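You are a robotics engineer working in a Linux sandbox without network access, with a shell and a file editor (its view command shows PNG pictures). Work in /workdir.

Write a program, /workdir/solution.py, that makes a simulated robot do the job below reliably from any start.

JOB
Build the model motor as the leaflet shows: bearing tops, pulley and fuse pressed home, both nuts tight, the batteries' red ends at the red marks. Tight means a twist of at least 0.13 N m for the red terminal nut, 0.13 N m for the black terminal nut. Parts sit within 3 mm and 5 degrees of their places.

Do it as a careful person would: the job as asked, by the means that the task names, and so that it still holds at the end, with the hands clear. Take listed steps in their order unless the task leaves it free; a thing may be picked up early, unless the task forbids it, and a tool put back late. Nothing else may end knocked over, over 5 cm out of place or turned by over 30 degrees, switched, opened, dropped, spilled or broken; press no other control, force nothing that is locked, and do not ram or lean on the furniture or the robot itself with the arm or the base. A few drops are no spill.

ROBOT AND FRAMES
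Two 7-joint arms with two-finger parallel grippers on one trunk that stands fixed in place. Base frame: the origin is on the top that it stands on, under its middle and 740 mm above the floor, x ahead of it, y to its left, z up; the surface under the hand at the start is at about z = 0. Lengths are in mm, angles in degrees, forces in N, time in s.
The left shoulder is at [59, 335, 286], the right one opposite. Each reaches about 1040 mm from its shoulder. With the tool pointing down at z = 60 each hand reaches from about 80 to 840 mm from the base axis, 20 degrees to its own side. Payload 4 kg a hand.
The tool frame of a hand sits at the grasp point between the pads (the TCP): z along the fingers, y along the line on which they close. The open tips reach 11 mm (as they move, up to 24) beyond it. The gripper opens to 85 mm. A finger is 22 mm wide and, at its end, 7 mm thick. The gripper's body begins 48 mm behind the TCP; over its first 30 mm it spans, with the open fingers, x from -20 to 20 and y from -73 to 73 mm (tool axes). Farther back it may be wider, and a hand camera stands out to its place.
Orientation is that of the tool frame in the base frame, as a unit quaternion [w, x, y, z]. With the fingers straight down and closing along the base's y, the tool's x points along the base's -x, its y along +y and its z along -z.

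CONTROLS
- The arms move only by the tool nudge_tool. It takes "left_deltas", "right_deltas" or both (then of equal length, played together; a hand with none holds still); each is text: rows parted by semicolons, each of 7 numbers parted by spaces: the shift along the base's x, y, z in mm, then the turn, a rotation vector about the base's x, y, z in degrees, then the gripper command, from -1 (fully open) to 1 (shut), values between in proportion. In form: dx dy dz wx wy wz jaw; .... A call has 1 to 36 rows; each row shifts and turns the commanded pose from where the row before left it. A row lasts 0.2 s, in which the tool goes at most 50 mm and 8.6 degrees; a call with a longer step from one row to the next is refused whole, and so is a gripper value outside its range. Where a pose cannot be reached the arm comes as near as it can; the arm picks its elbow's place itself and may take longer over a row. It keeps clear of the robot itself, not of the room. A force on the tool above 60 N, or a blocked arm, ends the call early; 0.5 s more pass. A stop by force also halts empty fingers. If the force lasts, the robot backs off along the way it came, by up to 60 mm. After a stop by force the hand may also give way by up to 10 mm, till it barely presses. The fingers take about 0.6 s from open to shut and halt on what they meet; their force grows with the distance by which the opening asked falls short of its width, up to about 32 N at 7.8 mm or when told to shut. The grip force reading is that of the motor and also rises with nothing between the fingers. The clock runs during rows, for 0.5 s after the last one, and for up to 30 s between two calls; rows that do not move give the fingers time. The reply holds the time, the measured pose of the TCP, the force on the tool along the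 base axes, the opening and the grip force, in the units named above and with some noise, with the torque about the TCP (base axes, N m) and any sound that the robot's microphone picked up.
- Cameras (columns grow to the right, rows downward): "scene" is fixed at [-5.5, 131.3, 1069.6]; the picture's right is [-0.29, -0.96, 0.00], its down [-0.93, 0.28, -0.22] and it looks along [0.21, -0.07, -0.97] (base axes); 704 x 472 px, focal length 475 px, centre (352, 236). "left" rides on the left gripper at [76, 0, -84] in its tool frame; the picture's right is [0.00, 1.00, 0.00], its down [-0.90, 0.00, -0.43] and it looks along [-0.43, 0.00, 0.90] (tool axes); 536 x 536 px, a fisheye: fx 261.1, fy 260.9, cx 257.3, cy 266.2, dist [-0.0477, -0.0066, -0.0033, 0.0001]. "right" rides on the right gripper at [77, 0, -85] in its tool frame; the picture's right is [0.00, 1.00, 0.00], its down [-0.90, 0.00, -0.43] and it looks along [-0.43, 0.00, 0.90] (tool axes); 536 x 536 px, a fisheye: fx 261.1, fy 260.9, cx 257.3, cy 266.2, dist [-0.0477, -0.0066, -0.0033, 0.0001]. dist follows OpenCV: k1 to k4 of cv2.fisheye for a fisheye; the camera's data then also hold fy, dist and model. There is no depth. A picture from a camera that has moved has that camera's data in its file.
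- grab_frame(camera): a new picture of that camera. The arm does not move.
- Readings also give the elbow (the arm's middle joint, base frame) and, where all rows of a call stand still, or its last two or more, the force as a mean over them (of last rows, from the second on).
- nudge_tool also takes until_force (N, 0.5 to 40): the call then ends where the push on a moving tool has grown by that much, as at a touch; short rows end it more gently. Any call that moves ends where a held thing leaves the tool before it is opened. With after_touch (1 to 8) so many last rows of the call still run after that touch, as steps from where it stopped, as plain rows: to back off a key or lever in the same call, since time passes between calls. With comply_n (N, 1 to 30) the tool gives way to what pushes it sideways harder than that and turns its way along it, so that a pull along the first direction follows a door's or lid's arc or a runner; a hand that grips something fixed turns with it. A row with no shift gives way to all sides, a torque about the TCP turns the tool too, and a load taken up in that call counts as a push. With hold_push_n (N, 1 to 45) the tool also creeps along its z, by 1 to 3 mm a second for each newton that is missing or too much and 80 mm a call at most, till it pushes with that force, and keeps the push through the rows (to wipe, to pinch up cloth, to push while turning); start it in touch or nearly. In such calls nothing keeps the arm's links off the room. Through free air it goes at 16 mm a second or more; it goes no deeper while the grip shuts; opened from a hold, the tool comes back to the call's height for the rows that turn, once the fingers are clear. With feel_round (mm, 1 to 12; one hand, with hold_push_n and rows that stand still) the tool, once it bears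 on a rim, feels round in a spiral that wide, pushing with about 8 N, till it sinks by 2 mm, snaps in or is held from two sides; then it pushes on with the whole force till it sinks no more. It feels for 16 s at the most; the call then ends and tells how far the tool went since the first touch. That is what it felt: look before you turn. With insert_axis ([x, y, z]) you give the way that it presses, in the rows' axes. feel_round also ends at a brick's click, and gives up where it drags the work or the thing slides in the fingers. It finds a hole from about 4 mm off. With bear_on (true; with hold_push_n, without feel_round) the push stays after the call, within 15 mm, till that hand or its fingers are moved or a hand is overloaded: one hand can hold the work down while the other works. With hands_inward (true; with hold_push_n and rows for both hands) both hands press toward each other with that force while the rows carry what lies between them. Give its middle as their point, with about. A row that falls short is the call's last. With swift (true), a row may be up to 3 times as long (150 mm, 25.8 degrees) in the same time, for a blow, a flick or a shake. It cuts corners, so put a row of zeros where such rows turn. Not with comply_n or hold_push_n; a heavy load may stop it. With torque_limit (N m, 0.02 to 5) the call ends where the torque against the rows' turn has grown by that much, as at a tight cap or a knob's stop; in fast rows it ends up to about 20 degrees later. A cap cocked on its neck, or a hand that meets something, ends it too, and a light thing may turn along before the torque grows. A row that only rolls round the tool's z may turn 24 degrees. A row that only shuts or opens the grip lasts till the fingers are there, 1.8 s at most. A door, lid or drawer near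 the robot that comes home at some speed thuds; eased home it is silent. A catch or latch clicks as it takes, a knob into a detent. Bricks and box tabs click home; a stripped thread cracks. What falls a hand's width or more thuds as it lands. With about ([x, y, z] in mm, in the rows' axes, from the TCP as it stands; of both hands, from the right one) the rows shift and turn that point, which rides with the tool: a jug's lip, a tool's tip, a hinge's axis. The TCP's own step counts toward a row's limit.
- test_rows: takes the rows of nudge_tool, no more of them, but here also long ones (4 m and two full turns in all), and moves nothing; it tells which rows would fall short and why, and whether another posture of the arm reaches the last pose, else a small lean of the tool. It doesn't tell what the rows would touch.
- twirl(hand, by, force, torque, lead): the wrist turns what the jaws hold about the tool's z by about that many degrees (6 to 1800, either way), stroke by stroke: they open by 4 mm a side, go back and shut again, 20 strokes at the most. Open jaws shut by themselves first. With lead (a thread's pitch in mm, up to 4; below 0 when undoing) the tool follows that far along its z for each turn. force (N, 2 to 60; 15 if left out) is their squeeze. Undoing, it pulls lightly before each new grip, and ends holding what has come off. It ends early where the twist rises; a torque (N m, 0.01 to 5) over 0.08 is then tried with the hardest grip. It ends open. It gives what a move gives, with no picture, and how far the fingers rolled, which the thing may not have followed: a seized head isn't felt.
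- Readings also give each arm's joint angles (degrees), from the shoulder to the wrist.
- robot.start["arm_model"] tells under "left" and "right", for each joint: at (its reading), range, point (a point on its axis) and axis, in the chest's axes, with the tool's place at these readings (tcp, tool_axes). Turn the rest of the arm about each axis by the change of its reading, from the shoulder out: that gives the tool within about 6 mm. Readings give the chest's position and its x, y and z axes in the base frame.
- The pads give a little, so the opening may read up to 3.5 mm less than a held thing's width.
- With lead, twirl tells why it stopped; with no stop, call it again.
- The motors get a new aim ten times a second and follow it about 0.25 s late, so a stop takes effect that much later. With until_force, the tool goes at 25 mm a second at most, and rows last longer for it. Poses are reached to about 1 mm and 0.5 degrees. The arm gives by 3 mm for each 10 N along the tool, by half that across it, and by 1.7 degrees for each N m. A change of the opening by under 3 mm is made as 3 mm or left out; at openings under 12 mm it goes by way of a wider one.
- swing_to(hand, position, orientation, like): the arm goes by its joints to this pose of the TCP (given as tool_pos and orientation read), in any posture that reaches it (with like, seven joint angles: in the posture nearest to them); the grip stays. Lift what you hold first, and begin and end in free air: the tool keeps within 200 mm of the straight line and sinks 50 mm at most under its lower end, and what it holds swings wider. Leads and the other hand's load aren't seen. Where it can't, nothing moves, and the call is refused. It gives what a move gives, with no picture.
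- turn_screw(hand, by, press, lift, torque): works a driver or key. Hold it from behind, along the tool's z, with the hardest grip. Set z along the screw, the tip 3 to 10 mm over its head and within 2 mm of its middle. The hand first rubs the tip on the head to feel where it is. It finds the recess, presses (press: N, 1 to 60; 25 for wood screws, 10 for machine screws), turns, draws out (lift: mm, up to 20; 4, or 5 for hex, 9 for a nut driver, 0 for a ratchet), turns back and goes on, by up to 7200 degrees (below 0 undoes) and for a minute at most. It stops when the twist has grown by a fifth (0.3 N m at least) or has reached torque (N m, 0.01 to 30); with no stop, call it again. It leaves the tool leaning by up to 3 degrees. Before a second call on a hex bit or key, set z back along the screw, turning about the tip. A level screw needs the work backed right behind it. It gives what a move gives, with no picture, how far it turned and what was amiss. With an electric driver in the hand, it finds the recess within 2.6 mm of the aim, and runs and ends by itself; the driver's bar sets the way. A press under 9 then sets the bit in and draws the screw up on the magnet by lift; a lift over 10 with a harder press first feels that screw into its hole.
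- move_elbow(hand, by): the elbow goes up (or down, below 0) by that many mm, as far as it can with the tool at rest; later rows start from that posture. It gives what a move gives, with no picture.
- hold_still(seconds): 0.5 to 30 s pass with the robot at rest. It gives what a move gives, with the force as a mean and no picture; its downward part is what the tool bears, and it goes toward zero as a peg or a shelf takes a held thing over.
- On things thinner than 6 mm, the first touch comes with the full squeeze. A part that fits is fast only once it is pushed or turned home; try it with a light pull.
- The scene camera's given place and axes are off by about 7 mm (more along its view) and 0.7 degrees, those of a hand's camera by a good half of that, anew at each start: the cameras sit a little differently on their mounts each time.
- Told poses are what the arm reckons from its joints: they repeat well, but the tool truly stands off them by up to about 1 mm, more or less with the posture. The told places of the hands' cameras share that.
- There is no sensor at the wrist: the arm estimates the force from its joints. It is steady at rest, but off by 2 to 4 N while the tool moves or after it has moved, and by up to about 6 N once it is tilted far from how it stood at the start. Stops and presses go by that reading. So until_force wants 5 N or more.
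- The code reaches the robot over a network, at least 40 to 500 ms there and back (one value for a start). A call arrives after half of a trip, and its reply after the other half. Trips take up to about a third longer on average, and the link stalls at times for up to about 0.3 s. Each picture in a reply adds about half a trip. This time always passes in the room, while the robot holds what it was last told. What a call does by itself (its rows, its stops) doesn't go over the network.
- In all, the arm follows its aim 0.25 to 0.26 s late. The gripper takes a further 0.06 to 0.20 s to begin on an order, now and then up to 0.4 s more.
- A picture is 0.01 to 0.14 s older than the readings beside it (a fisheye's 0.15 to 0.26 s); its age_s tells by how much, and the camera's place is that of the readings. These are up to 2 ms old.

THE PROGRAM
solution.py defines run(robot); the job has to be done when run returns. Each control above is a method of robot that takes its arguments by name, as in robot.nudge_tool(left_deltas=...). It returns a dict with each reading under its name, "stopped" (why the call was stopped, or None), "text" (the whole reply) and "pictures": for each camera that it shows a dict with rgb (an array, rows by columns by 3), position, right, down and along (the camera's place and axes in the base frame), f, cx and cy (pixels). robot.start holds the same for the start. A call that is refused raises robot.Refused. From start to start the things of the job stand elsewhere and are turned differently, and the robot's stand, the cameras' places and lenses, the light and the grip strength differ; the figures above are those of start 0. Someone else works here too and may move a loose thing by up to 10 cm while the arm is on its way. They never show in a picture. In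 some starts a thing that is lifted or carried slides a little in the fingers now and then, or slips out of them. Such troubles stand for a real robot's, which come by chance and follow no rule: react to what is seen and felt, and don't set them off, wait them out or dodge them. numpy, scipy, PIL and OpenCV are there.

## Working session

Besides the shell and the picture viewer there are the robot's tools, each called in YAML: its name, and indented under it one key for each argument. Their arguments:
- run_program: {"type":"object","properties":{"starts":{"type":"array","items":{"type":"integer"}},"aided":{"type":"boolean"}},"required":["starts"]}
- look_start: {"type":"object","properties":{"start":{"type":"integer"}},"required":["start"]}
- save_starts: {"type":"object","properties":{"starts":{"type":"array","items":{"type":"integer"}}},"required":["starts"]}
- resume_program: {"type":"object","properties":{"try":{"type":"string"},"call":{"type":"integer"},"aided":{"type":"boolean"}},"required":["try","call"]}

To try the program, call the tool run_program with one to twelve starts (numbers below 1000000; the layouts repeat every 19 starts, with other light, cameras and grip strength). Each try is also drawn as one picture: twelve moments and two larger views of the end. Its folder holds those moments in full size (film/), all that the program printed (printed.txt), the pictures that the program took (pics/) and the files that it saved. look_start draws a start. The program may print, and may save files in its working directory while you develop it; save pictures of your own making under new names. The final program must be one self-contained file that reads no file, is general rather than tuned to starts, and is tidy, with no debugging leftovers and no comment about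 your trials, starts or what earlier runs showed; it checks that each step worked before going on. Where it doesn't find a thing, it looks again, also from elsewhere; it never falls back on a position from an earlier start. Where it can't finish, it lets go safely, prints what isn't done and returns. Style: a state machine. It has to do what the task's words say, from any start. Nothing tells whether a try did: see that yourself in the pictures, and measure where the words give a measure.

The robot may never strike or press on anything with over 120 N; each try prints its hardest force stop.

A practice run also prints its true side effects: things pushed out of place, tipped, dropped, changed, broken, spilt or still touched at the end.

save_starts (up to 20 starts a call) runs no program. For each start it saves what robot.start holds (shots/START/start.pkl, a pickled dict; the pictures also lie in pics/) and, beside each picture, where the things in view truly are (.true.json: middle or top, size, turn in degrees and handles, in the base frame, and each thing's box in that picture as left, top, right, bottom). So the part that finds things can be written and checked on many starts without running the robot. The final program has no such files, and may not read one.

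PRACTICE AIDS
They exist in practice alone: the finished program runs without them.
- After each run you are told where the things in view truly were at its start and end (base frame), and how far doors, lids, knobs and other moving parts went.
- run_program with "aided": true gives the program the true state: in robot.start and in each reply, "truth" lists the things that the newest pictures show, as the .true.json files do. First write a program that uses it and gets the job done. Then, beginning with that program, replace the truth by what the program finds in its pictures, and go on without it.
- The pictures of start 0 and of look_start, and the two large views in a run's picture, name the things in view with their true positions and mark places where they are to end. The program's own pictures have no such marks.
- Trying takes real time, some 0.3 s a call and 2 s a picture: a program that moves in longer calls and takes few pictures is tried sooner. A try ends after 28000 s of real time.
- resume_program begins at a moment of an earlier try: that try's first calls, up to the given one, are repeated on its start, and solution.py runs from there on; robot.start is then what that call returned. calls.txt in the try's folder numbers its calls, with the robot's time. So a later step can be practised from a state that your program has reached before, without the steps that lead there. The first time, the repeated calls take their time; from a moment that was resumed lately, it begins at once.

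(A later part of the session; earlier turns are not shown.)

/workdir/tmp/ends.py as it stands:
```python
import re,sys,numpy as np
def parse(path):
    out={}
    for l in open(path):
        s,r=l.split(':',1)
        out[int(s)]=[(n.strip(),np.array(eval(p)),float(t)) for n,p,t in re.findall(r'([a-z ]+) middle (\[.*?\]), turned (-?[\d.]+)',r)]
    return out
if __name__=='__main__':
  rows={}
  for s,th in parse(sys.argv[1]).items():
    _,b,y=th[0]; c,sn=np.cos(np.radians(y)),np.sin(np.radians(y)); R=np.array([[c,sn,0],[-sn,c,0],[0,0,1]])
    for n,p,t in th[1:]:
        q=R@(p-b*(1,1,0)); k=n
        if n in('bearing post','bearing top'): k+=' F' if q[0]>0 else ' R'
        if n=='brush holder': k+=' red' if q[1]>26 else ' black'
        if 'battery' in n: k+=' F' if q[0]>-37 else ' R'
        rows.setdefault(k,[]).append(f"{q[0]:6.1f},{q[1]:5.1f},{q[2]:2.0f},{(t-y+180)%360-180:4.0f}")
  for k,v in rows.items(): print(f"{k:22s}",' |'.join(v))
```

```bash
cd /workdir && cat > tmp/e059.txt <<'EOF'
197: motor base middle [282.0, -95.0, 34.0], turned 173.0 degrees; steel yoke middle [302.0, -123.0, 37.0], turned 173.0 degrees; red magnet middle [299.0, -151.0, 58.0], turned 173.0 degrees; blue magnet middle [305.0, -95.0, 58.0], turned -7.0 degrees; bearing post middle [340.0, -128.0, 41.0], turned 173.0 degrees; bearing post middle [217.0, -113.0, 41.0], turned 173.0 degrees; wound armature middle [271.0, -120.0, 58.0], turned 172.0 degrees; brush holder middle [244.0, -143.0, 38.0], turned 173.0 degrees; brush holder middle [250.0, -90.0, 38.0], turned -7.0 degrees; fat green battery middle [294.0, -43.0, 27.0], turned 173.0 degrees; fat green battery middle [355.0, -52.0, 27.0], turned 173.0 degrees; bearing top middle [217.0, -113.0, 68.0], turned 173.0 degrees; bearing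 top middle [340.0, -128.0, 68.0], turned -7.0 degrees; orange pulley middle [199.0, -110.0, 58.0], turned 83.0 degrees; red terminal nut middle [242.0, -153.0, 69.0], turned -48.0 degrees; black terminal nut middle [251.0, -81.0, 69.0], turned 148.0 degrees
198: motor base middle [302.0, -133.0, 34.0], turned -12.0 degrees; steel yoke middle [284.0, -103.0, 37.0], turned 169.0 degrees; red magnet middle [290.0, -75.0, 58.0], turned -11.0 degrees; blue magnet middle [279.0, -130.0, 58.0], turned 169.0 degrees; bearing post middle [247.0, -95.0, 41.0], turned -12.0 degrees; bearing post middle [368.0, -120.0, 41.0], turned 168.0 degrees; wound armature middle [314.0, -109.0, 58.0], turned -16.0 degrees; brush holder middle [345.0, -88.0, 38.0], turned -10.0 degrees; brush holder middle [334.0, -140.0, 38.0], turned 168.0 degrees; fat green battery middle [225.0, -170.0, 27.0], turned -11.0 degrees; fat green battery middle [286.0, -184.0, 27.0], turned -12.0 degrees; bearing top middle [247.0, -95.0, 68.0], turned 168.0 degrees; bearing top middle [368.0, -120.0, 68.0], turned -11.0 degrees; orange pulley middle [385.0, -124.0, 58.0], turned -102.0 degrees; red terminal nut middle [346.0, -79.0, 69.0], turned -69.0 degrees; black terminal nut middle [332.0, -149.0, 69.0], turned 31.0 degrees
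199: motor base middle [325.0, 14.0, 34.0], turned -99.0 degrees; steel yoke middle [355.0, 33.0, 37.0], turned 81.0 degrees; red magnet middle [382.0, 29.0, 58.0], turned 81.0 degrees; blue magnet middle [327.0, 38.0, 58.0], turned 81.0 degrees; bearing post middle [361.0, 71.0, 41.0], turned -99.0 degrees; bearing post middle [341.0, -51.0, 41.0], turned -99.0 degrees; wound armature middle [350.0, 4.0, 58.0], turned -109.0 degrees; brush holder middle [372.0, -25.0, 38.0], turned -102.0 degrees; brush holder middle [320.0, -17.0, 38.0], turned 81.0 degrees; fat green battery middle [275.0, 28.0, 27.0], turned -99.0 degrees; fat green battery middle [286.0, 89.0, 27.0], turned -99.0 degrees; bearing top middle [361.0, 71.0, 68.0], turned -98.0 degrees; bearing top middle [341.0, -51.0, 68.0], turned -100.0 degrees; orange pulley middle [338.0, -68.0, 58.0], turned -9.0 degrees; red terminal nut middle [381.0, -27.0, 69.0], turned -138.0 degrees; black terminal nut middle [310.0, -16.0, 69.0], turned -7.0 degrees
200: motor base middle [332.0, 42.0, 34.0], turned -100.0 degrees; steel yoke middle [361.0, 62.0, 37.0], turned -100.0 degrees; red magnet middle [389.0, 57.0, 58.0], turned -100.0 degrees; blue magnet middle [334.0, 66.0, 58.0], turned 81.0 degrees; bearing post middle [347.0, -23.0, 41.0], turned 81.0 degrees; bearing post middle [368.0, 99.0, 41.0], turned -100.0 degrees; wound armature middle [356.0, 32.0, 58.0], turned -101.0 degrees; brush holder middle [326.0, 11.0, 38.0], turned 81.0 degrees; brush holder middle [378.0, 2.0, 38.0], turned -99.0 degrees; fat green battery middle [283.0, 57.0, 27.0], turned -99.0 degrees; fat green battery middle [293.0, 118.0, 27.0], turned -99.0 degrees; bearing top middle [368.0, 99.0, 68.0], turned -100.0 degrees; bearing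 top middle [347.0, -23.0, 68.0], turned -100.0 degrees; orange pulley middle [344.0, -40.0, 58.0], turned -10.0 degrees; red terminal nut middle [388.0, 1.0, 69.0], turned -21.0 degrees; black terminal nut middle [317.0, 12.0, 69.0], turned 48.0 degrees
201: motor base middle [223.0, -18.0, 34.0], turned -62.0 degrees; steel yoke middle [235.0, 15.0, 37.0], turned 118.0 degrees; red magnet middle [259.0, 29.0, 58.0], turned -62.0 degrees; blue magnet middle [210.0, 2.0, 58.0], turned -62.0 degrees; bearing post middle [275.0, -60.0, 41.0], turned 118.0 degrees; bearing post middle [216.0, 49.0, 41.0], turned -62.0 degrees; wound armature middle [249.0, -11.0, 58.0], turned -63.0 degrees; brush holder middle [285.0, -21.0, 38.0], turned -62.0 degrees; brush holder middle [238.0, -46.0, 38.0], turned 117.0 degrees; fat green battery middle [145.0, 18.0, 27.0], turned -62.0 degrees; fat green battery middle [174.0, -37.0, 27.0], turned -62.0 degrees; bearing top middle [217.0, 49.0, 67.0], turned -62.0 degrees; bearing top middle [275.0, -60.0, 68.0], turned 118.0 degrees; orange pulley middle [283.0, -75.0, 58.0], turned 28.0 degrees; red terminal nut middle [293.0, -16.0, 69.0], turned 169.0 degrees; black terminal nut middle [230.0, -50.0, 69.0], turned -145.0 degrees
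202: motor base middle [281.0, 62.0, 34.0], turned 15.0 degrees; steel yoke middle [251.0, 81.0, 37.0], turned -165.0 degrees; red magnet middle [244.0, 108.0, 58.0], turned 15.0 degrees; blue magnet middle [259.0, 54.0, 58.0], turned 15.0 degrees; bearing post middle [334.0, 103.0, 41.0], turned -165.0 degrees; bearing post middle [214.0, 72.0, 41.0], turned 15.0 degrees; wound armature middle [281.0, 89.0, 58.0], turned 16.0 degrees; brush holder middle [312.0, 70.0, 38.0], turned -165.0 degrees; brush holder middle [298.0, 121.0, 38.0], turned 14.0 degrees; fat green battery middle [228.0, -7.0, 27.0], turned 15.0 degrees; fat green battery middle [288.0, 9.0, 27.0], turned 14.0 degrees; bearing top middle [334.0, 103.0, 68.0], turned -164.0 degrees; bearing top middle [214.0, 72.0, 68.0], turned -165.0 degrees; orange pulley middle [351.0, 107.0, 58.0], turned -75.0 degrees; red terminal nut middle [296.0, 131.0, 69.0], turned -168.0 degrees; black terminal nut middle [315.0, 61.0, 69.0], turned 65.0 degrees
204: motor base middle [280.0, -3.0, 34.0], turned -13.0 degrees; steel yoke middle [263.0, 27.0, 37.0], turned -13.0 degrees; red magnet middle [270.0, 54.0, 58.0], turned 167.0 degrees; blue magnet middle [257.0, 0.0, 58.0], turned -13.0 degrees; bearing post middle [226.0, 36.0, 41.0], turned -13.0 degrees; bearing post middle [346.0, 7.0, 41.0], turned 167.0 degrees; wound armature middle [293.0, 20.0, 58.0], turned -7.0 degrees; brush holder middle [323.0, 41.0, 38.0], turned -13.0 degrees; brush holder middle [311.0, -11.0, 38.0], turned 166.0 degrees; fat green battery middle [263.0, -51.0, 27.0], turned -13.0 degrees; fat green battery middle [204.0, -39.0, 27.0], turned -13.0 degrees; bearing top middle [226.0, 36.0, 68.0], turned -14.0 degrees; bearing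 top middle [346.0, 7.0, 68.0], turned 166.0 degrees; orange pulley middle [364.0, 3.0, 58.0], turned 77.0 degrees; red terminal nut middle [325.0, 50.0, 69.0], turned 9.0 degrees; black terminal nut middle [309.0, -20.0, 69.0], turned -38.0 degrees
206: motor base middle [287.0, -87.0, 34.0], turned -157.0 degrees; steel yoke middle [319.0, -102.0, 37.0], turned 23.0 degrees; red magnet middle [330.0, -127.0, 58.0], turned 23.0 degrees; blue magnet middle [308.0, -76.0, 58.0], turned -156.0 degrees; bearing post middle [354.0, -87.0, 41.0], turned -157.0 degrees; bearing post middle [239.0, -135.0, 41.0], turned -157.0 degrees; wound armature middle [289.0, -114.0, 58.0], turned -158.0 degrees; brush holder middle [277.0, -147.0, 38.0], turned -157.0 degrees; brush holder middle [257.0, -99.0, 38.0], turned 23.0 degrees; fat green battery middle [273.0, -37.0, 27.0], turned -156.0 degrees; fat green battery middle [329.0, -12.0, 27.0], turned -157.0 degrees; bearing top middle [354.0, -87.0, 68.0], turned -157.0 degrees; bearing top middle [239.0, -135.0, 68.0], turned -157.0 degrees; orange pulley middle [223.0, -142.0, 58.0], turned -67.0 degrees; red terminal nut middle [281.0, -157.0, 69.0], turned -40.0 degrees; black terminal nut middle [253.0, -90.0, 69.0], turned -116.0 degrees
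207: motor base middle [217.0, 11.0, 34.0], turned 4.0 degrees; steel yoke middle [192.0, 35.0, 37.0], turned -176.0 degrees; red magnet middle [190.0, 62.0, 58.0], turned 4.0 degrees; blue magnet middle [194.0, 7.0, 58.0], turned -176.0 degrees; bearing post middle [154.0, 32.0, 41.0], turned -176.0 degrees; bearing post middle [277.0, 41.0, 41.0], turned 4.0 degrees; wound armature middle [223.0, 37.0, 58.0], turned 0.0 degrees; brush holder middle [249.0, 12.0, 38.0], turned -175.0 degrees; brush holder middle [245.0, 66.0, 38.0], turned 4.0 degrees; fat green battery middle [154.0, -46.0, 27.0], turned 5.0 degrees; fat green battery middle [216.0, -43.0, 27.0], turned 4.0 degrees; bearing top middle [154.0, 32.0, 68.0], turned 5.0 degrees; bearing top middle [277.0, 41.0, 68.0], turned 5.0 degrees; orange pulley middle [295.0, 42.0, 58.0], turned 94.0 degrees; red terminal nut middle [245.0, 75.0, 69.0], turned -46.0 degrees; black terminal nut middle [250.0, 3.0, 69.0], turned 35.0 degrees
208: motor base middle [263.0, 48.0, 34.0], turned 154.0 degrees; steel yoke middle [273.0, 14.0, 37.0], turned 154.0 degrees; red magnet middle [261.0, -11.0, 58.0], turned -26.0 degrees; blue magnet middle [286.0, 39.0, 58.0], turned -26.0 degrees; bearing post middle [307.0, -3.0, 41.0], turned -26.0 degrees; bearing post middle [196.0, 52.0, 41.0], turned -26.0 degrees; wound armature middle [245.0, 28.0, 58.0], turned 154.0 degrees; brush holder middle [211.0, 15.0, 38.0], turned 154.0 degrees; brush holder middle [235.0, 62.0, 38.0], turned -26.0 degrees; fat green battery middle [292.0, 93.0, 27.0], turned 154.0 degrees; fat green battery middle [347.0, 66.0, 27.0], turned 154.0 degrees; bearing top middle [307.0, -3.0, 68.0], turned -26.0 degrees; bearing top middle [196.0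, 52.0, 68.0], turned -26.0 degrees; orange pulley middle [180.0, 61.0, 58.0], turned 64.0 degrees; red terminal nut middle [207.0, 7.0, 69.0], turned -17.0 degrees; black terminal nut middle [239.0, 71.0, 69.0], turned 166.0 degrees
209: motor base middle [276.0, 35.0, 34.0], turned -23.0 degrees; steel yoke middle [264.0, 68.0, 37.0], turned -23.0 degrees; red magnet middle [275.0, 93.0, 58.0], turned 157.0 degrees; blue magnet middle [254.0, 42.0, 58.0], turned -23.0 degrees; bearing post middle [344.0, 35.0, 41.0], turned -22.0 degrees; bearing post middle [229.0, 82.0, 41.0], turned 157.0 degrees; wound armature middle [293.0, 56.0, 58.0], turned -28.0 degrees; brush holder middle [326.0, 71.0, 38.0], turned -24.0 degrees; brush holder middle [306.0, 22.0, 38.0], turned 156.0 degrees; fat green battery middle [251.0, -10.0, 27.0], turned -23.0 degrees; fat green battery middle [194.0, 15.0, 27.0], turned -23.0 degrees; bearing top middle [344.0, 35.0, 68.0], turned 157.0 degrees; bearing top middle [229.0, 82.0, 68.0], turned -22.0 degrees; orange pulley middle [360.0, 28.0, 58.0], turned -113.0 degrees; red terminal nut middle [330.0, 79.0, 69.0], turned -120.0 degrees; black terminal nut middle [302.0, 13.0, 70.0], turned 124.0 degrees
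EOF
python tmp/ends.py tmp/e059.txt; ./py tmp/endfit.py tmp/e059.txt 059; sed -n 225,262p src/k_job.py
```

```text
steel yoke              -23.3, 25.4,37,   0 | -23.8, 25.6,37,-179 | -23.5, 26.7,37,-180 | -24.7, 25.1,37,   0 | -23.5, 26.1,37,-180 | -24.1, 26.1,37,-180 | -23.3, 25.4,37,   0 | -23.6, 26.3,37,-180 | -23.3, 25.7,37,-180 | -23.9, 26.2,37,   0 | -23.9, 25.7,37,   0
red magnet              -23.7, 53.5,58,   0 | -23.8, 54.2,58,   1 | -23.7, 54.0,58,-180 | -24.7, 53.5,58,   0 | -24.6, 53.9,58,   0 | -23.8, 54.0,58,   0 | -22.6, 53.3,58,-180 | -24.0, 53.6,58,-180 | -23.4, 52.8,58,   0 | -24.1, 53.9,58,-180 | -23.6, 53.0,58,-180
blue magnet             -22.8, -2.8,58,-180 | -23.1, -1.8,58,-179 | -24.0, -1.8,58,-180 | -24.0, -2.2,58,-179 | -23.8, -2.1,58,   0 | -23.3, -2.0,58,   0 | -23.1, -2.3,58,   0 | -23.6, -1.9,58,   1 | -23.2, -2.4,58,-180 | -24.6, -2.0,58,-180 | -23.0, -2.2,58,   0
bearing post R          -61.6, 25.7,41,   0 | -61.7, 25.7,41,   0 | -61.9, 26.6,41,   0 | -62.4, 25.6,41,   0 | -62.4, 25.3,41,   0 | -62.1, 27.0,41,   0 | -61.4, 25.9,41,   0 | -61.7, 26.2,41,   0 | -61.4, 25.3,41,-180 | -61.9, 26.6,41,-180 | -61.6, 24.9,41,-180
bearing post F           62.3, 25.8,41,   0 |  61.9, 26.4,41,-180 |  61.7, 26.0,41,   0 |  61.4, 26.1,41,-179 |  61.5, 26.2,41,-180 |  61.8, 25.9,41,-180 |  62.1, 24.6,41,-180 |  62.9, 25.4,41,   0 |  61.9, 25.7,41,   0 |  62.0, 25.8,41,-180 |  62.6, 26.6,41,   1
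wound armature            7.9, 26.2,58,  -1 |   6.7, 26.0,58,  -4 |   6.0, 26.3,58, -10 |   5.7, 25.4,58,  -1 |   6.0, 26.2,58,  -1 |   7.0, 26.1,58,   1 |   7.5, 25.3,58,   6 |   8.7, 25.6,58,  -1 |   7.8, 25.5,58,  -4 |   7.4, 25.9,58,   0 |   7.4, 26.0,58,  -5
brush holder red         31.9, 52.3,38,   0 |  32.7, 53.0,38,   2 |  31.2, 52.5,38,  -3 |  31.4, 52.2,38,   1 |  31.8, 53.3,38,   0 |  31.7, 52.6,38,  -1 |  32.0, 52.5,38,   0 |  32.6, 51.3,38,   0 |  31.8, 52.9,38,   0 |  32.3, 52.5,38,   0 |  32.0, 52.7,38,  -1
brush holder black       32.4, -1.1,38,-180 |  32.8, -0.2,38,-180 |  31.4, -0.1,38,-180 |  31.6, -0.5,38,-179 |  31.8,  0.1,38, 179 |  32.0, -0.3,38,-180 |  32.0, -0.8,38, 179 |  32.3, -0.7,38,-180 |  32.0, -1.2,38,-179 |  31.3, -0.3,38,-180 |  32.7, -0.2,38, 179
fat green battery F      -5.6,-53.1,27,   0 |  -5.0,-53.2,27,   0 |  -6.0,-51.6,27,   0 |  -6.3,-50.9,27,   1 |  -6.2,-52.2,27,   0 |  -7.0,-53.0,27,  -1 |  -5.8,-50.6,27,   0 |  -6.6,-51.5,27,   1 |  -4.8,-53.8,27,   0 |  -6.3,-53.2,27,   0 |  -5.4,-51.2,27,   0
fat green battery R     -67.2,-51.6,27,   0 | -67.6,-52.2,27,   1 | -68.0,-50.3,27,   0 | -68.1,-51.6,27,   1 | -68.4,-52.0,27,   0 | -69.1,-52.9,27,   0 | -66.0,-52.2,27,   0 | -68.0,-52.6,27,   0 | -66.8,-52.5,27,   1 | -67.6,-53.0,27,   0 | -67.7,-50.5,27,   0
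bearing top F            62.3, 25.8,68,   0 |  61.9, 26.4,68,   1 |  61.7, 26.0,68,  -1 |  61.4, 26.1,68,   0 |  61.5, 26.2,68,-180 |  61.8, 25.9,68,-179 |  62.1, 24.6,68, 179 |  62.9, 25.4,68,   0 |  61.9, 25.7,68,   1 |  62.0, 25.8,68,-180 |  62.6, 26.6,68,-180
bearing top R           -61.6, 25.7,68,-180 | -61.7, 25.7,68,-180 | -61.9, 26.6,68,   1 | -62.4, 25.6,68,   0 | -62.0, 26.2,67,   0 | -62.1, 27.0,68,-180 | -61.4, 25.9,68,  -1 | -61.7, 26.2,68,   0 | -61.4, 25.3,68,   1 | -61.9, 26.6,68,-180 | -61.6, 24.9,68,   1
orange pulley            80.6, 25.0,58, -90 |  79.3, 26.1,58, -90 |  79.0, 25.7,58,  90 |  78.7, 26.1,58,  90 |  78.5, 26.2,58,  90 |  79.3, 25.3,58, -90 |  80.5, 24.7,58,  90 |  80.4, 25.6,58,  90 |  80.0, 25.5,58,  90 |  80.3, 24.7,58, -90 |  80.1, 26.4,58, -90
red terminal nut         32.6, 62.4,69, 139 |  31.8, 62.0,69, -57 |  31.7, 61.7,69, -39 |  30.7, 62.3,69,  79 |  31.1, 62.7,69,-129 |  32.3, 62.8,69, 177 |  31.9, 61.8,69,  22 |  32.9, 62.1,69, 117 |  32.4, 61.9,69, -50 |  32.4, 61.4,69,-171 |  32.5, 61.6,69, -97
black terminal nut       32.5,-10.1,69, -25 |  32.7, -9.4,69,  43 |  32.0,-10.1,69,  92 |  32.1, -9.6,69, 148 |  31.5, -8.8,69, -83 |  32.6, -9.8,69,  50 |  32.1,-10.0,69, -25 |  32.5,-10.5,69,  41 |  32.4,-10.3,69,  31 |  31.7,-10.2,69,  12 |  32.5,-10.1,70, 147
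197: armatur [ 7.9 25.6 58.4] 0.52; pulley [80.1 25.2 58.4] 0.57; fuse [ 55.6 -52.   24.7] 0.64; rear ba [-67.7 -51.4  27. ] 0.55; front b [ -6.4 -52.4  27.1] 0.60;
198: armatur [ 7.1 26.2 57.8] 0.65; pulley [79.3 25.9 58.1] 0.73; fuse [ 56.1 -52.5  24.5] 0.72; rear ba [-68.7 -51.6  26.8] 0.70; front b [ -5.8 -52.6  27.2] 0.77;
199: armatur [ 6.7 26.2 58.1] 0.67; pulley [79.  26.2 58.2] 0.69; fuse [ 55.9 -52.   24.7] 0.78; rear ba [-67.4 -50.8  26.4] 0.67; front b [ -5.5 -51.6  26.5] 0.68;
200: armatur [ 6.7 25.8 58.2] 0.65; pulley [79.2 25.8 58. ] 0.73; fuse [ 55.3 -52.   24.3] 0.79; rear ba [-68.7 -51.3  26.7] 0.68; front b [ -6.7 -51.   26.5] 0.69;
201: armatur [ 6.9 28.3 57.4] 0.28; pulley [79.5 29.4 56.6] 0.39; fuse [ 53.7 -52.4  25.6] 0.39; rear ba [-69.3 -52.6  26.8] 0.35; front b [ -5.9 -54.4  24.3] 0.29;
202: armatur [ 7.3 25.8 58. ] 0.64; pulley [79.6 25.5 57.5] 0.73; fuse [ 55.9 -51.5  25. ] 0.71; rear ba [-68.5 -53.3  27.4] 0.72; front b [ -6.8 -52.9  27.3] 0.69;
204: armatur [ 8.1 25.4 58. ] 0.64; pulley [80.6 25.3 57.8] 0.74; fuse [ 55.9 -52.2  24.4] 0.68; rear ba [-66.4 -51.5  26.7] 0.72; front b [ -6.3 -50.5  26.6] 0.77;
206: armatur [ 8.2 25.6 57.9] 0.62; pulley [80.4 25.7 58.1] 0.76; fuse [ 55.7 -51.8  24.4] 0.79; rear ba [-67.8 -52.2  26.7] 0.70; front b [ -6.8 -51.   26.7] 0.62;
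207: armatur [ 7.9 26.  58.1] 0.61; pulley [80.3 25.5 58.1] 0.74; fuse [ 56.2 -51.8  24.9] 0.71; rear ba [-68.2 -51.7  26.8] 0.68; front b [ -5.6 -53.4  26.9] 0.68;
208: armatur [ 8.  25.8 58. ] 0.63; pulley [80.5 25.6 58.1] 0.76; fuse [ 56.1 -52.6  25. ] 0.77; rear ba [-67.5 -53.1  26.9] 0.75; front b [ -6.3 -52.9  27. ] 0.76;
209: armatur [ 7.4 26.2 57.8] 0.63; pulley [79.8 26.  58.1] 0.75; fuse [ 55.6 -52.3  24.7] 0.71; rear ba [-69.  -50.3  27. ] 0.67; front b [ -6.3 -50.9  27. ] 0.68;
        raise Trouble("the fingers did not close on the part")

    # Carrying it

    def holds(self):
        return self.held is not None and self.plan.arm.width > 2.5

    def check_hold(self, view, way=-EZ, most=13):
        """Make sure that the part is still held, and note how far it has slid that way in the fingers."""
        arm, kind = self.plan.arm, self.part.kind
        self.hints = [self.hints[0], (self.hints[0] + arm.tool[:3, 3]) / 2, arm.tool[:3, 3]]
        if not self.holds():
            raise Trouble("the part has slipped out of the fingers")
        before = arm.tool @ self.held
        cloud = apply(before, kind.shape.cloud)
        slides = [0] + [s for s in np.r_[3:most + 1:2] if overlap(arm.tool, self.plan.width, cloud + s * way) > 0]
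        fits = [fit(kind.shape, shifted(before, slide * way), [view], (0.3, 0.3, 1 if slide else 0.3, 0.3, 0.3, 0.3),
                    (2.5, 2, 1.5), self.bench.blockers()) for slide in slides]
        merits = [f.support * (0.3 + np.mean(colouring(f) + [0.5])) for f in fits]
        best = fits[np.argmax(merits * (1 - 0.05 * np.sqrt(slides)))]
        slide = (apply(best.frame, kind.shape.middle) - apply(before, kind.shape.middle)) @ way
        trace('hold', ' '.join(f'{f.support:.2f}' for f in fits), round(slide, 1))
        if best.support > 0.42 and slide > 1.8:
            self.held = inverse(arm.tool) @ shifted(before, slide * way)
            arm.load = apply(self.held, corners(kind.shape.low, kind.shape.high))
        trace('inhand', self)

    def seated(self):
        """The tool's pose with the held part in its seat."""
        goal, kind = self.bench.goal(self.step), self.step.kind
        if kind.round_axis is not None:
            goal = kind.spun(goal, (self.plan.arm.tool @ self.held)[:3, 1])
        return goal @ inverse(self.held)

    def observe(self):
        """Measure the held part and the base in one picture; tells whether the base is still there."""
        arm = self.plan.arm
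        view = arm.look()
```

View /workdir/tmp/a.png

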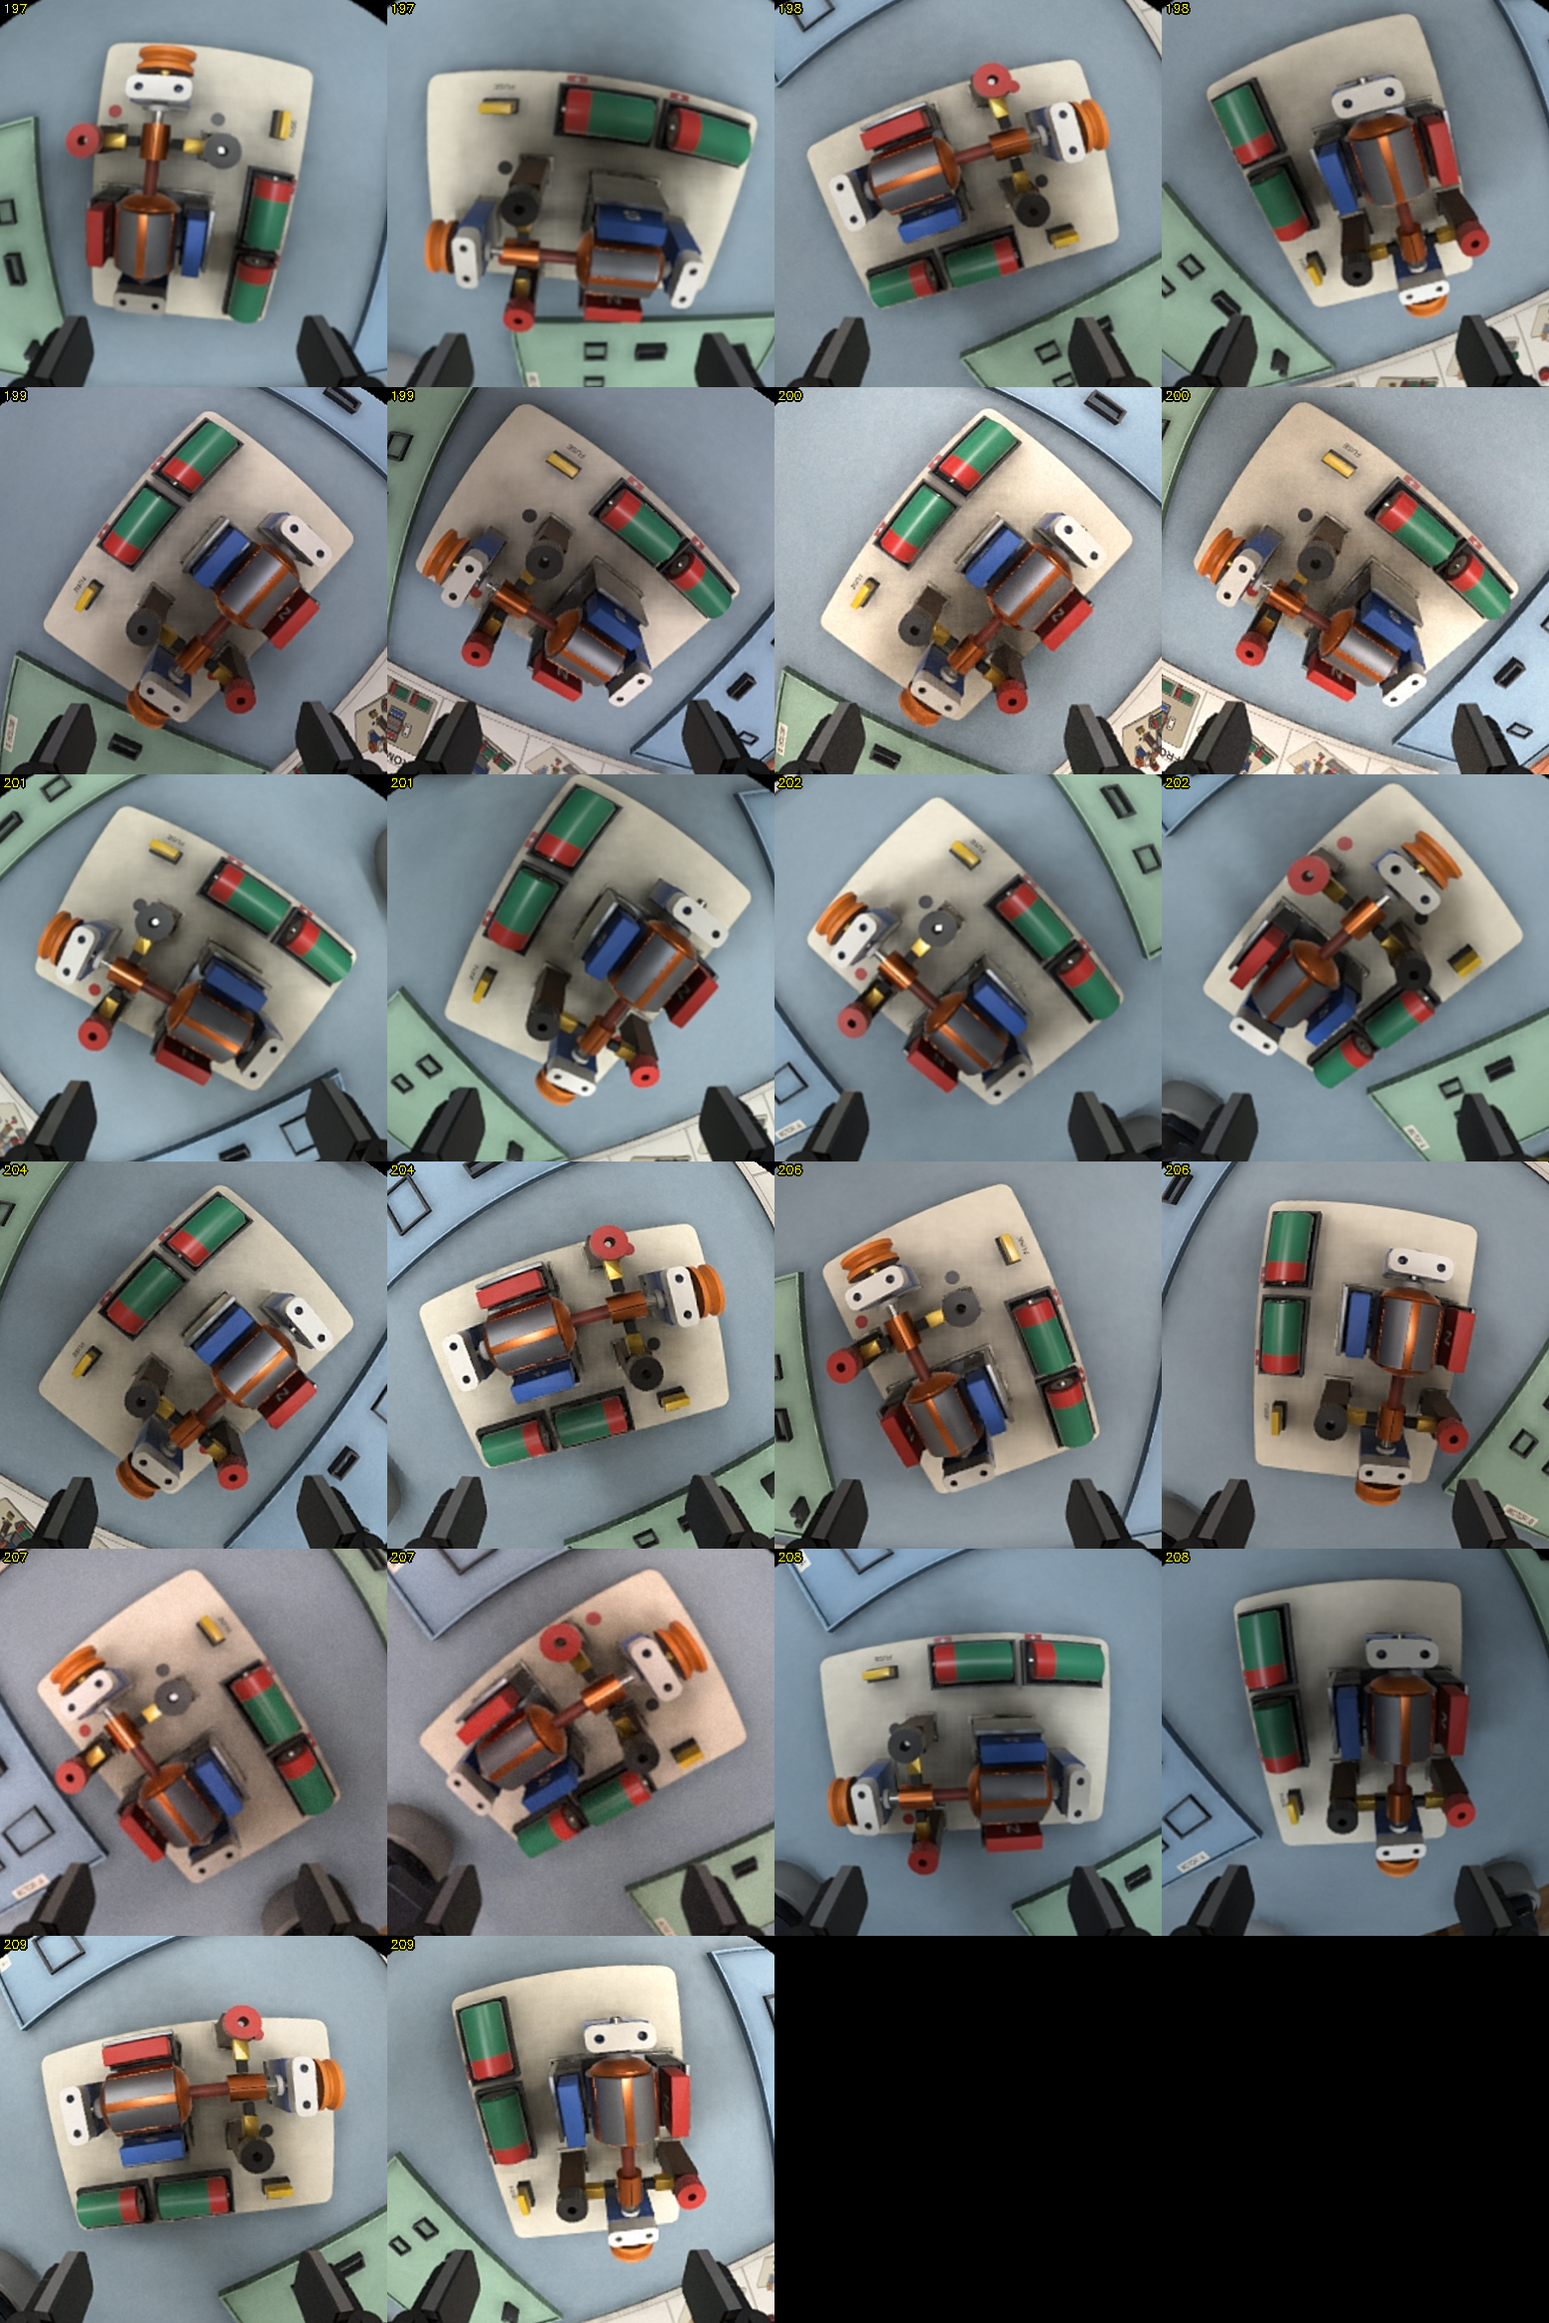

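```bash
cd /workdir && ls runs/059_start209; grep -n twirl runs/059_start209/calls.txt; head -5 runs/059_start209/calls.txt; cat tmp/pl.py tmp/ps.py; sed -n '/def twirl/,/^$/p' src/g_arm.py; sed -n '/def twirl/,+22p' src/g_arm.py | tail -12
```

```text
calls.txt
film
film.png
pics
printed.txt
solution.py
720:720 1496.3 s twirl
737:737 1582.7 s twirl
738:738 1648.5 s twirl
739:739 1661.4 s twirl
740:740 1673.1 s twirl
857:857 1986.3 s twirl
874:874 2075.2 s twirl
875:875 2143.3 s twirl
876:876 2155.8 s twirl
1 6.2 s swing_to
2 8.5 s swing_to
3 9.7 s hold_still
4 9.9 s grab_frame
5 17.8 s swing_to
import glob,json,os,sys,numpy as np
run,a,b=sys.argv[1],int(sys.argv[2]),int(sys.argv[3])
for f in sorted(glob.glob(f'/workdir/runs/{run}/pics/*.json'),key=lambda f:int(os.path.basename(f).split('_')[0])):
    n=int(os.path.basename(f).split('_')[0])
    if a<=n<=b:
        p=json.load(open(f)); e=np.array(p['position']); d=np.array(p['along']); q=e+d*(10-e[2])/d[2]
        print(os.path.basename(f)[:-5],np.round(e).astype(int),np.round(q[:2]).astype(int),end=' | ')
"""ps.py run x,y,z width(mm) from to : crops of the run's own pics around a point"""
import sys,glob,json,cv2,numpy as np
sys.path.insert(0,'/workdir'); import core
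run=sys.argv[1]; P=np.array(eval(sys.argv[2]),float); W=float(sys.argv[3]); a,b=int(sys.argv[4]),int(sys.argv[5]); cols=int(sys.argv[6]) if len(sys.argv)>6 else 6
S=1560//cols; tiles=[]
for f in sorted(glob.glob(f'/workdir/runs/{run}/pics/*.png'),key=lambda f:int(f.split('/')[-1].split('_')[0])):
    n=int(f.split('/')[-1].split('_')[0])
    if not a<=n<=b or 'scene' in f: continue
    p=json.load(open(f[:-3]+'json')); p['rgb']=cv2.imread(f)[:,:,::-1]; v=core.View(p,core.Lens())
    d=np.linalg.norm(P-v.eye)
    if d>330 or not v.in_picture(v.project(P[None]))[0]: continue
    z=core.unit(P-v.eye); x=core.unit(np.cross(v.camera[:3,1],z)); y=np.cross(z,x)
    g=np.linspace(-W/2,W/2,S); pts=P+g[None,:,None]*x+g[:,None,None]*y
    t=cv2.remap(cv2.imread(f),v.project(pts).astype(np.float32),None,cv2.INTER_CUBIC)
    cv2.putText(t,f.split('/')[-1][:-4],(3,14),0,0.5,(0,255,255),1); tiles.append(t)
while len(tiles)%cols: tiles.append(np.zeros((S,S,3),np.uint8))
cv2.imwrite('/workdir/tmp/a.png',np.vstack([np.hstack(tiles[i:i+cols]) for i in range(0,len(tiles),cols)])); print(len(tiles))
    def twirl(self, angle):
        """Screw a nut down by an angle; tells how far the fingers rolled and whether it resisted."""
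        reply = self.call("twirl", hand=self.name, by=angle, force=15, torque=TIGHT, lead=PITCH)
        trace('twirl', reply.get("fingers rolled"), reply["stopped"], self.tool[:3, 3], self.width)
        self.jaw = 1 - 2 * self.width / FULL_OPENING
        return abs(reply.get("fingers rolled", 0.0)), "torque asked" in str(reply["stopped"])

    def twirl(self, angle):
        """Screw a nut down by an angle; tells how far the fingers rolled and whether it resisted."""
        reply = self.call("twirl", hand=self.name, by=angle, force=15, torque=TIGHT, lead=PITCH)
        trace('twirl', reply.get("fingers rolled"), reply["stopped"], self.tool[:3, 3], self.width)
        self.jaw = 1 - 2 * self.width / FULL_OPENING
        return abs(reply.get("fingers rolled", 0.0)), "torque asked" in str(reply["stopped"])

    def look(self):
        self.call("hold_still", seconds=0.5)
        picture = self.robot.grab_frame(camera=self.name)["pictures"][self.name]
        self.tool = camera_pose(picture) @ inverse(self.mount)
        return View(picture, self.lens, [(hand_shape(round(self.width)), self.tool, 1.0), (MAST_FOOT, pose(), 2.0)])
```

View /workdir/runs/059_start203/film.png

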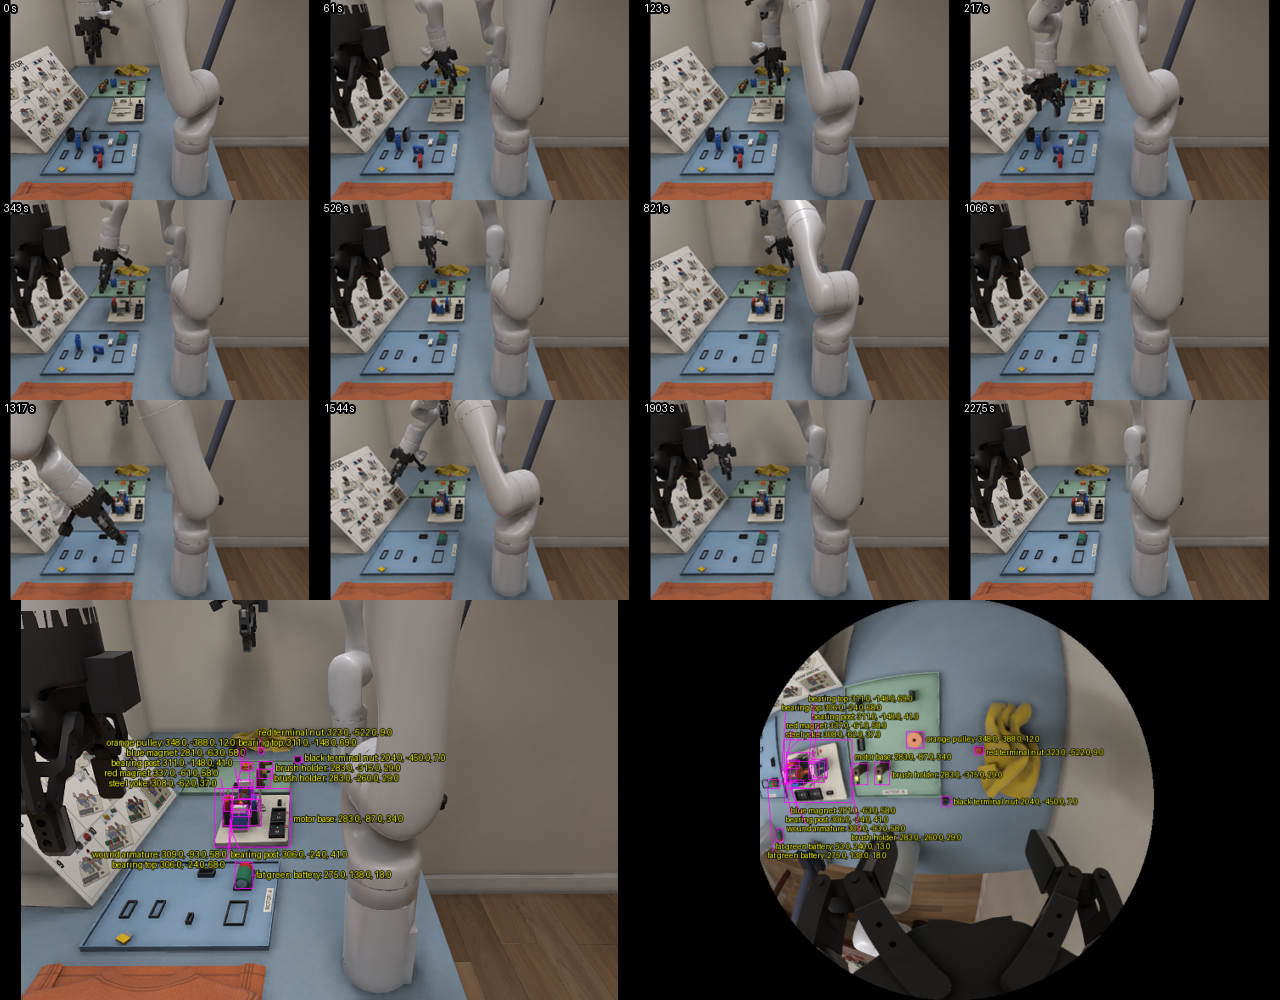

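```bash
cd /workdir && cat exp.py | tail -40; grep -ho "nut middle \[[^]]*\]" tmp/e0*.txt tmp/*.txt 2>/dev/null | sed -E 's/.*, ([0-9.]+)\]/\1/' | sort | uniq -c; awk '$2>780 && $2<900' runs/059_start203/calls.txt | tr '\n' ';' | cut -c1-1800; ./py tmp/ps.py 059_start203 311,-148,65 90 370 470 6
```

```text
                line=shifted(job.seated(),B[:,:2]@off)
                arm.slide(shifted(line,-way*(step.depth+6)),2)
                arm.probe(line,1.5); a=(arm.tool[:3,3]-job.seated()[:3,3])@B
                rep=arm.nudge([np.zeros(6)]*rows,hold_push_n=force,insert_axis=way.tolist())
                b=(arm.tool[:3,3]-job.seated()[:3,3])@B
                r.log('push',off,'touch',np.round(a,1),'end',np.round(b,1),'F',np.round(np.array(rep[arm.name+'_wrist_force'])@B,1),job.sounds,arm.width,'\n',rep['text'][:600])
                arm.look(); r.log(np.round((arm.tool[:3,3]-job.seated()[:3,3])@B,1),job.sounds)
                if 'snap' in job.sounds or not job.holds(): break
                arm.slide(shifted(line,-way*(step.depth+6)),2); arm.look()
            raise StopIteration
        return go
    return state
def scan(offsets,force=6.0):
    def state(job,r):
        def go():
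            arm,step=job.plan.arm,job.step; way=job.bench.way(step); B=job.bench.base.frame[:3,:3]
            job.observe(); job.sounds.clear()
            for off in offsets:
                line=shifted(job.seated(),B[:,:2]@off)
                arm.slide(shifted(line,-way*(step.depth+4)),2)
                rep=arm.nudge(arm.steps_to(line,1.2),until_force=force); a=(arm.tool[:3,3]-job.seated()[:3,3])@B
                f=np.round(np.array(rep[arm.name+'_wrist_force'])@B,1)
                rep=arm.nudge([np.zeros(6)]*4,hold_push_n=8,insert_axis=way.tolist())
                b=(arm.tool[:3,3]-job.seated()[:3,3])@B
                r.log('scan',off,'touch',np.round(a,1),f,'8N',np.round(b,1),'F',np.round(np.array(rep[arm.name+'_wrist_force'])@B,1),job.sounds,arm.width)
                arm.slide(shifted(arm.tool,-way*6),2); arm.look()
            raise StopIteration
        return go
    return state
def reseat(robot):
    """reject the first seating of one battery, in some runs"""
    import core,zlib
    h=zlib.crc32(robot.start['pictures']['scene']['rgb'].tobytes())%4; left=[2]; check=core.Bench.check
    name={0:'rear battery',1:'front battery'}.get(h)
    def check2(self,step,*a):
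        ok,best=check(self,step,*a)
        if step.name==name and left[0]:
            left[0]-=1; print('forced reject',name); return False,best
        return ok,best
    core.Bench.check=check2
     62 69.0
      2 70.0
440 781.5 s swing_to;441 784.2 s swing_to;442 787.0 s swing_to;443 788.2 s nudge_tool;444 789.3 s hold_still;445 789.4 s grab_frame;446 790.6 s nudge_tool;447 795.0 s swing_to;448 796.0 s nudge_tool;449 797.1 s hold_still;450 797.2 s grab_frame;451 799.7 s nudge_tool;452 800.5 s swing_to;453 801.5 s nudge_tool;454 802.5 s hold_still;455 802.6 s grab_frame;456 803.7 s nudge_tool;457 808.1 s swing_to;458 809.2 s nudge_tool;459 810.3 s hold_still;460 810.4 s grab_frame;461 811.7 s nudge_tool;462 821.3 s swing_to;463 822.3 s nudge_tool;464 823.3 s hold_still;465 823.4 s grab_frame;466 824.7 s nudge_tool;467 825.5 s nudge_tool;468 826.4 s swing_to;469 827.1 s nudge_tool;470 828.2 s hold_still;471 828.3 s grab_frame;472 829.2 s nudge_tool;473 831.3 s swing_to;474 832.1 s nudge_tool;475 833.1 s hold_still;476 833.2 s grab_frame;477 834.1 s nudge_tool;478 836.6 s swing_to;479 837.4 s nudge_tool;480 838.4 s hold_still;481 838.5 s grab_frame;482 841.6 s nudge_tool;483 844.0 s swing_to;484 845.0 s nudge_tool;485 846.1 s hold_still;486 846.1 s grab_frame;487 847.2 s nudge_tool;488 855.8 s swing_to;489 856.8 s nudge_tool;490 857.9 s hold_still;491 857.9 s grab_frame;492 863.0 s nudge_tool;493 866.3 s swing_to;494 867.3 s nudge_tool;495 868.4 s hold_still;496 868.5 s grab_frame;497 869.5 s nudge_tool;498 877.7 s swing_to;499 878.6 s nudge_tool;500 879.7 s hold_still;501 879.8 s grab_frame;502 883.0 s nudge_tool;503 886.6 s swing_to;504 887.4 s nudge_tool;505 888.5 s hold_still;506 888.6 s grab_frame;507 889.4 s nudge_tool;508 898.2 s swing_to;
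18
```

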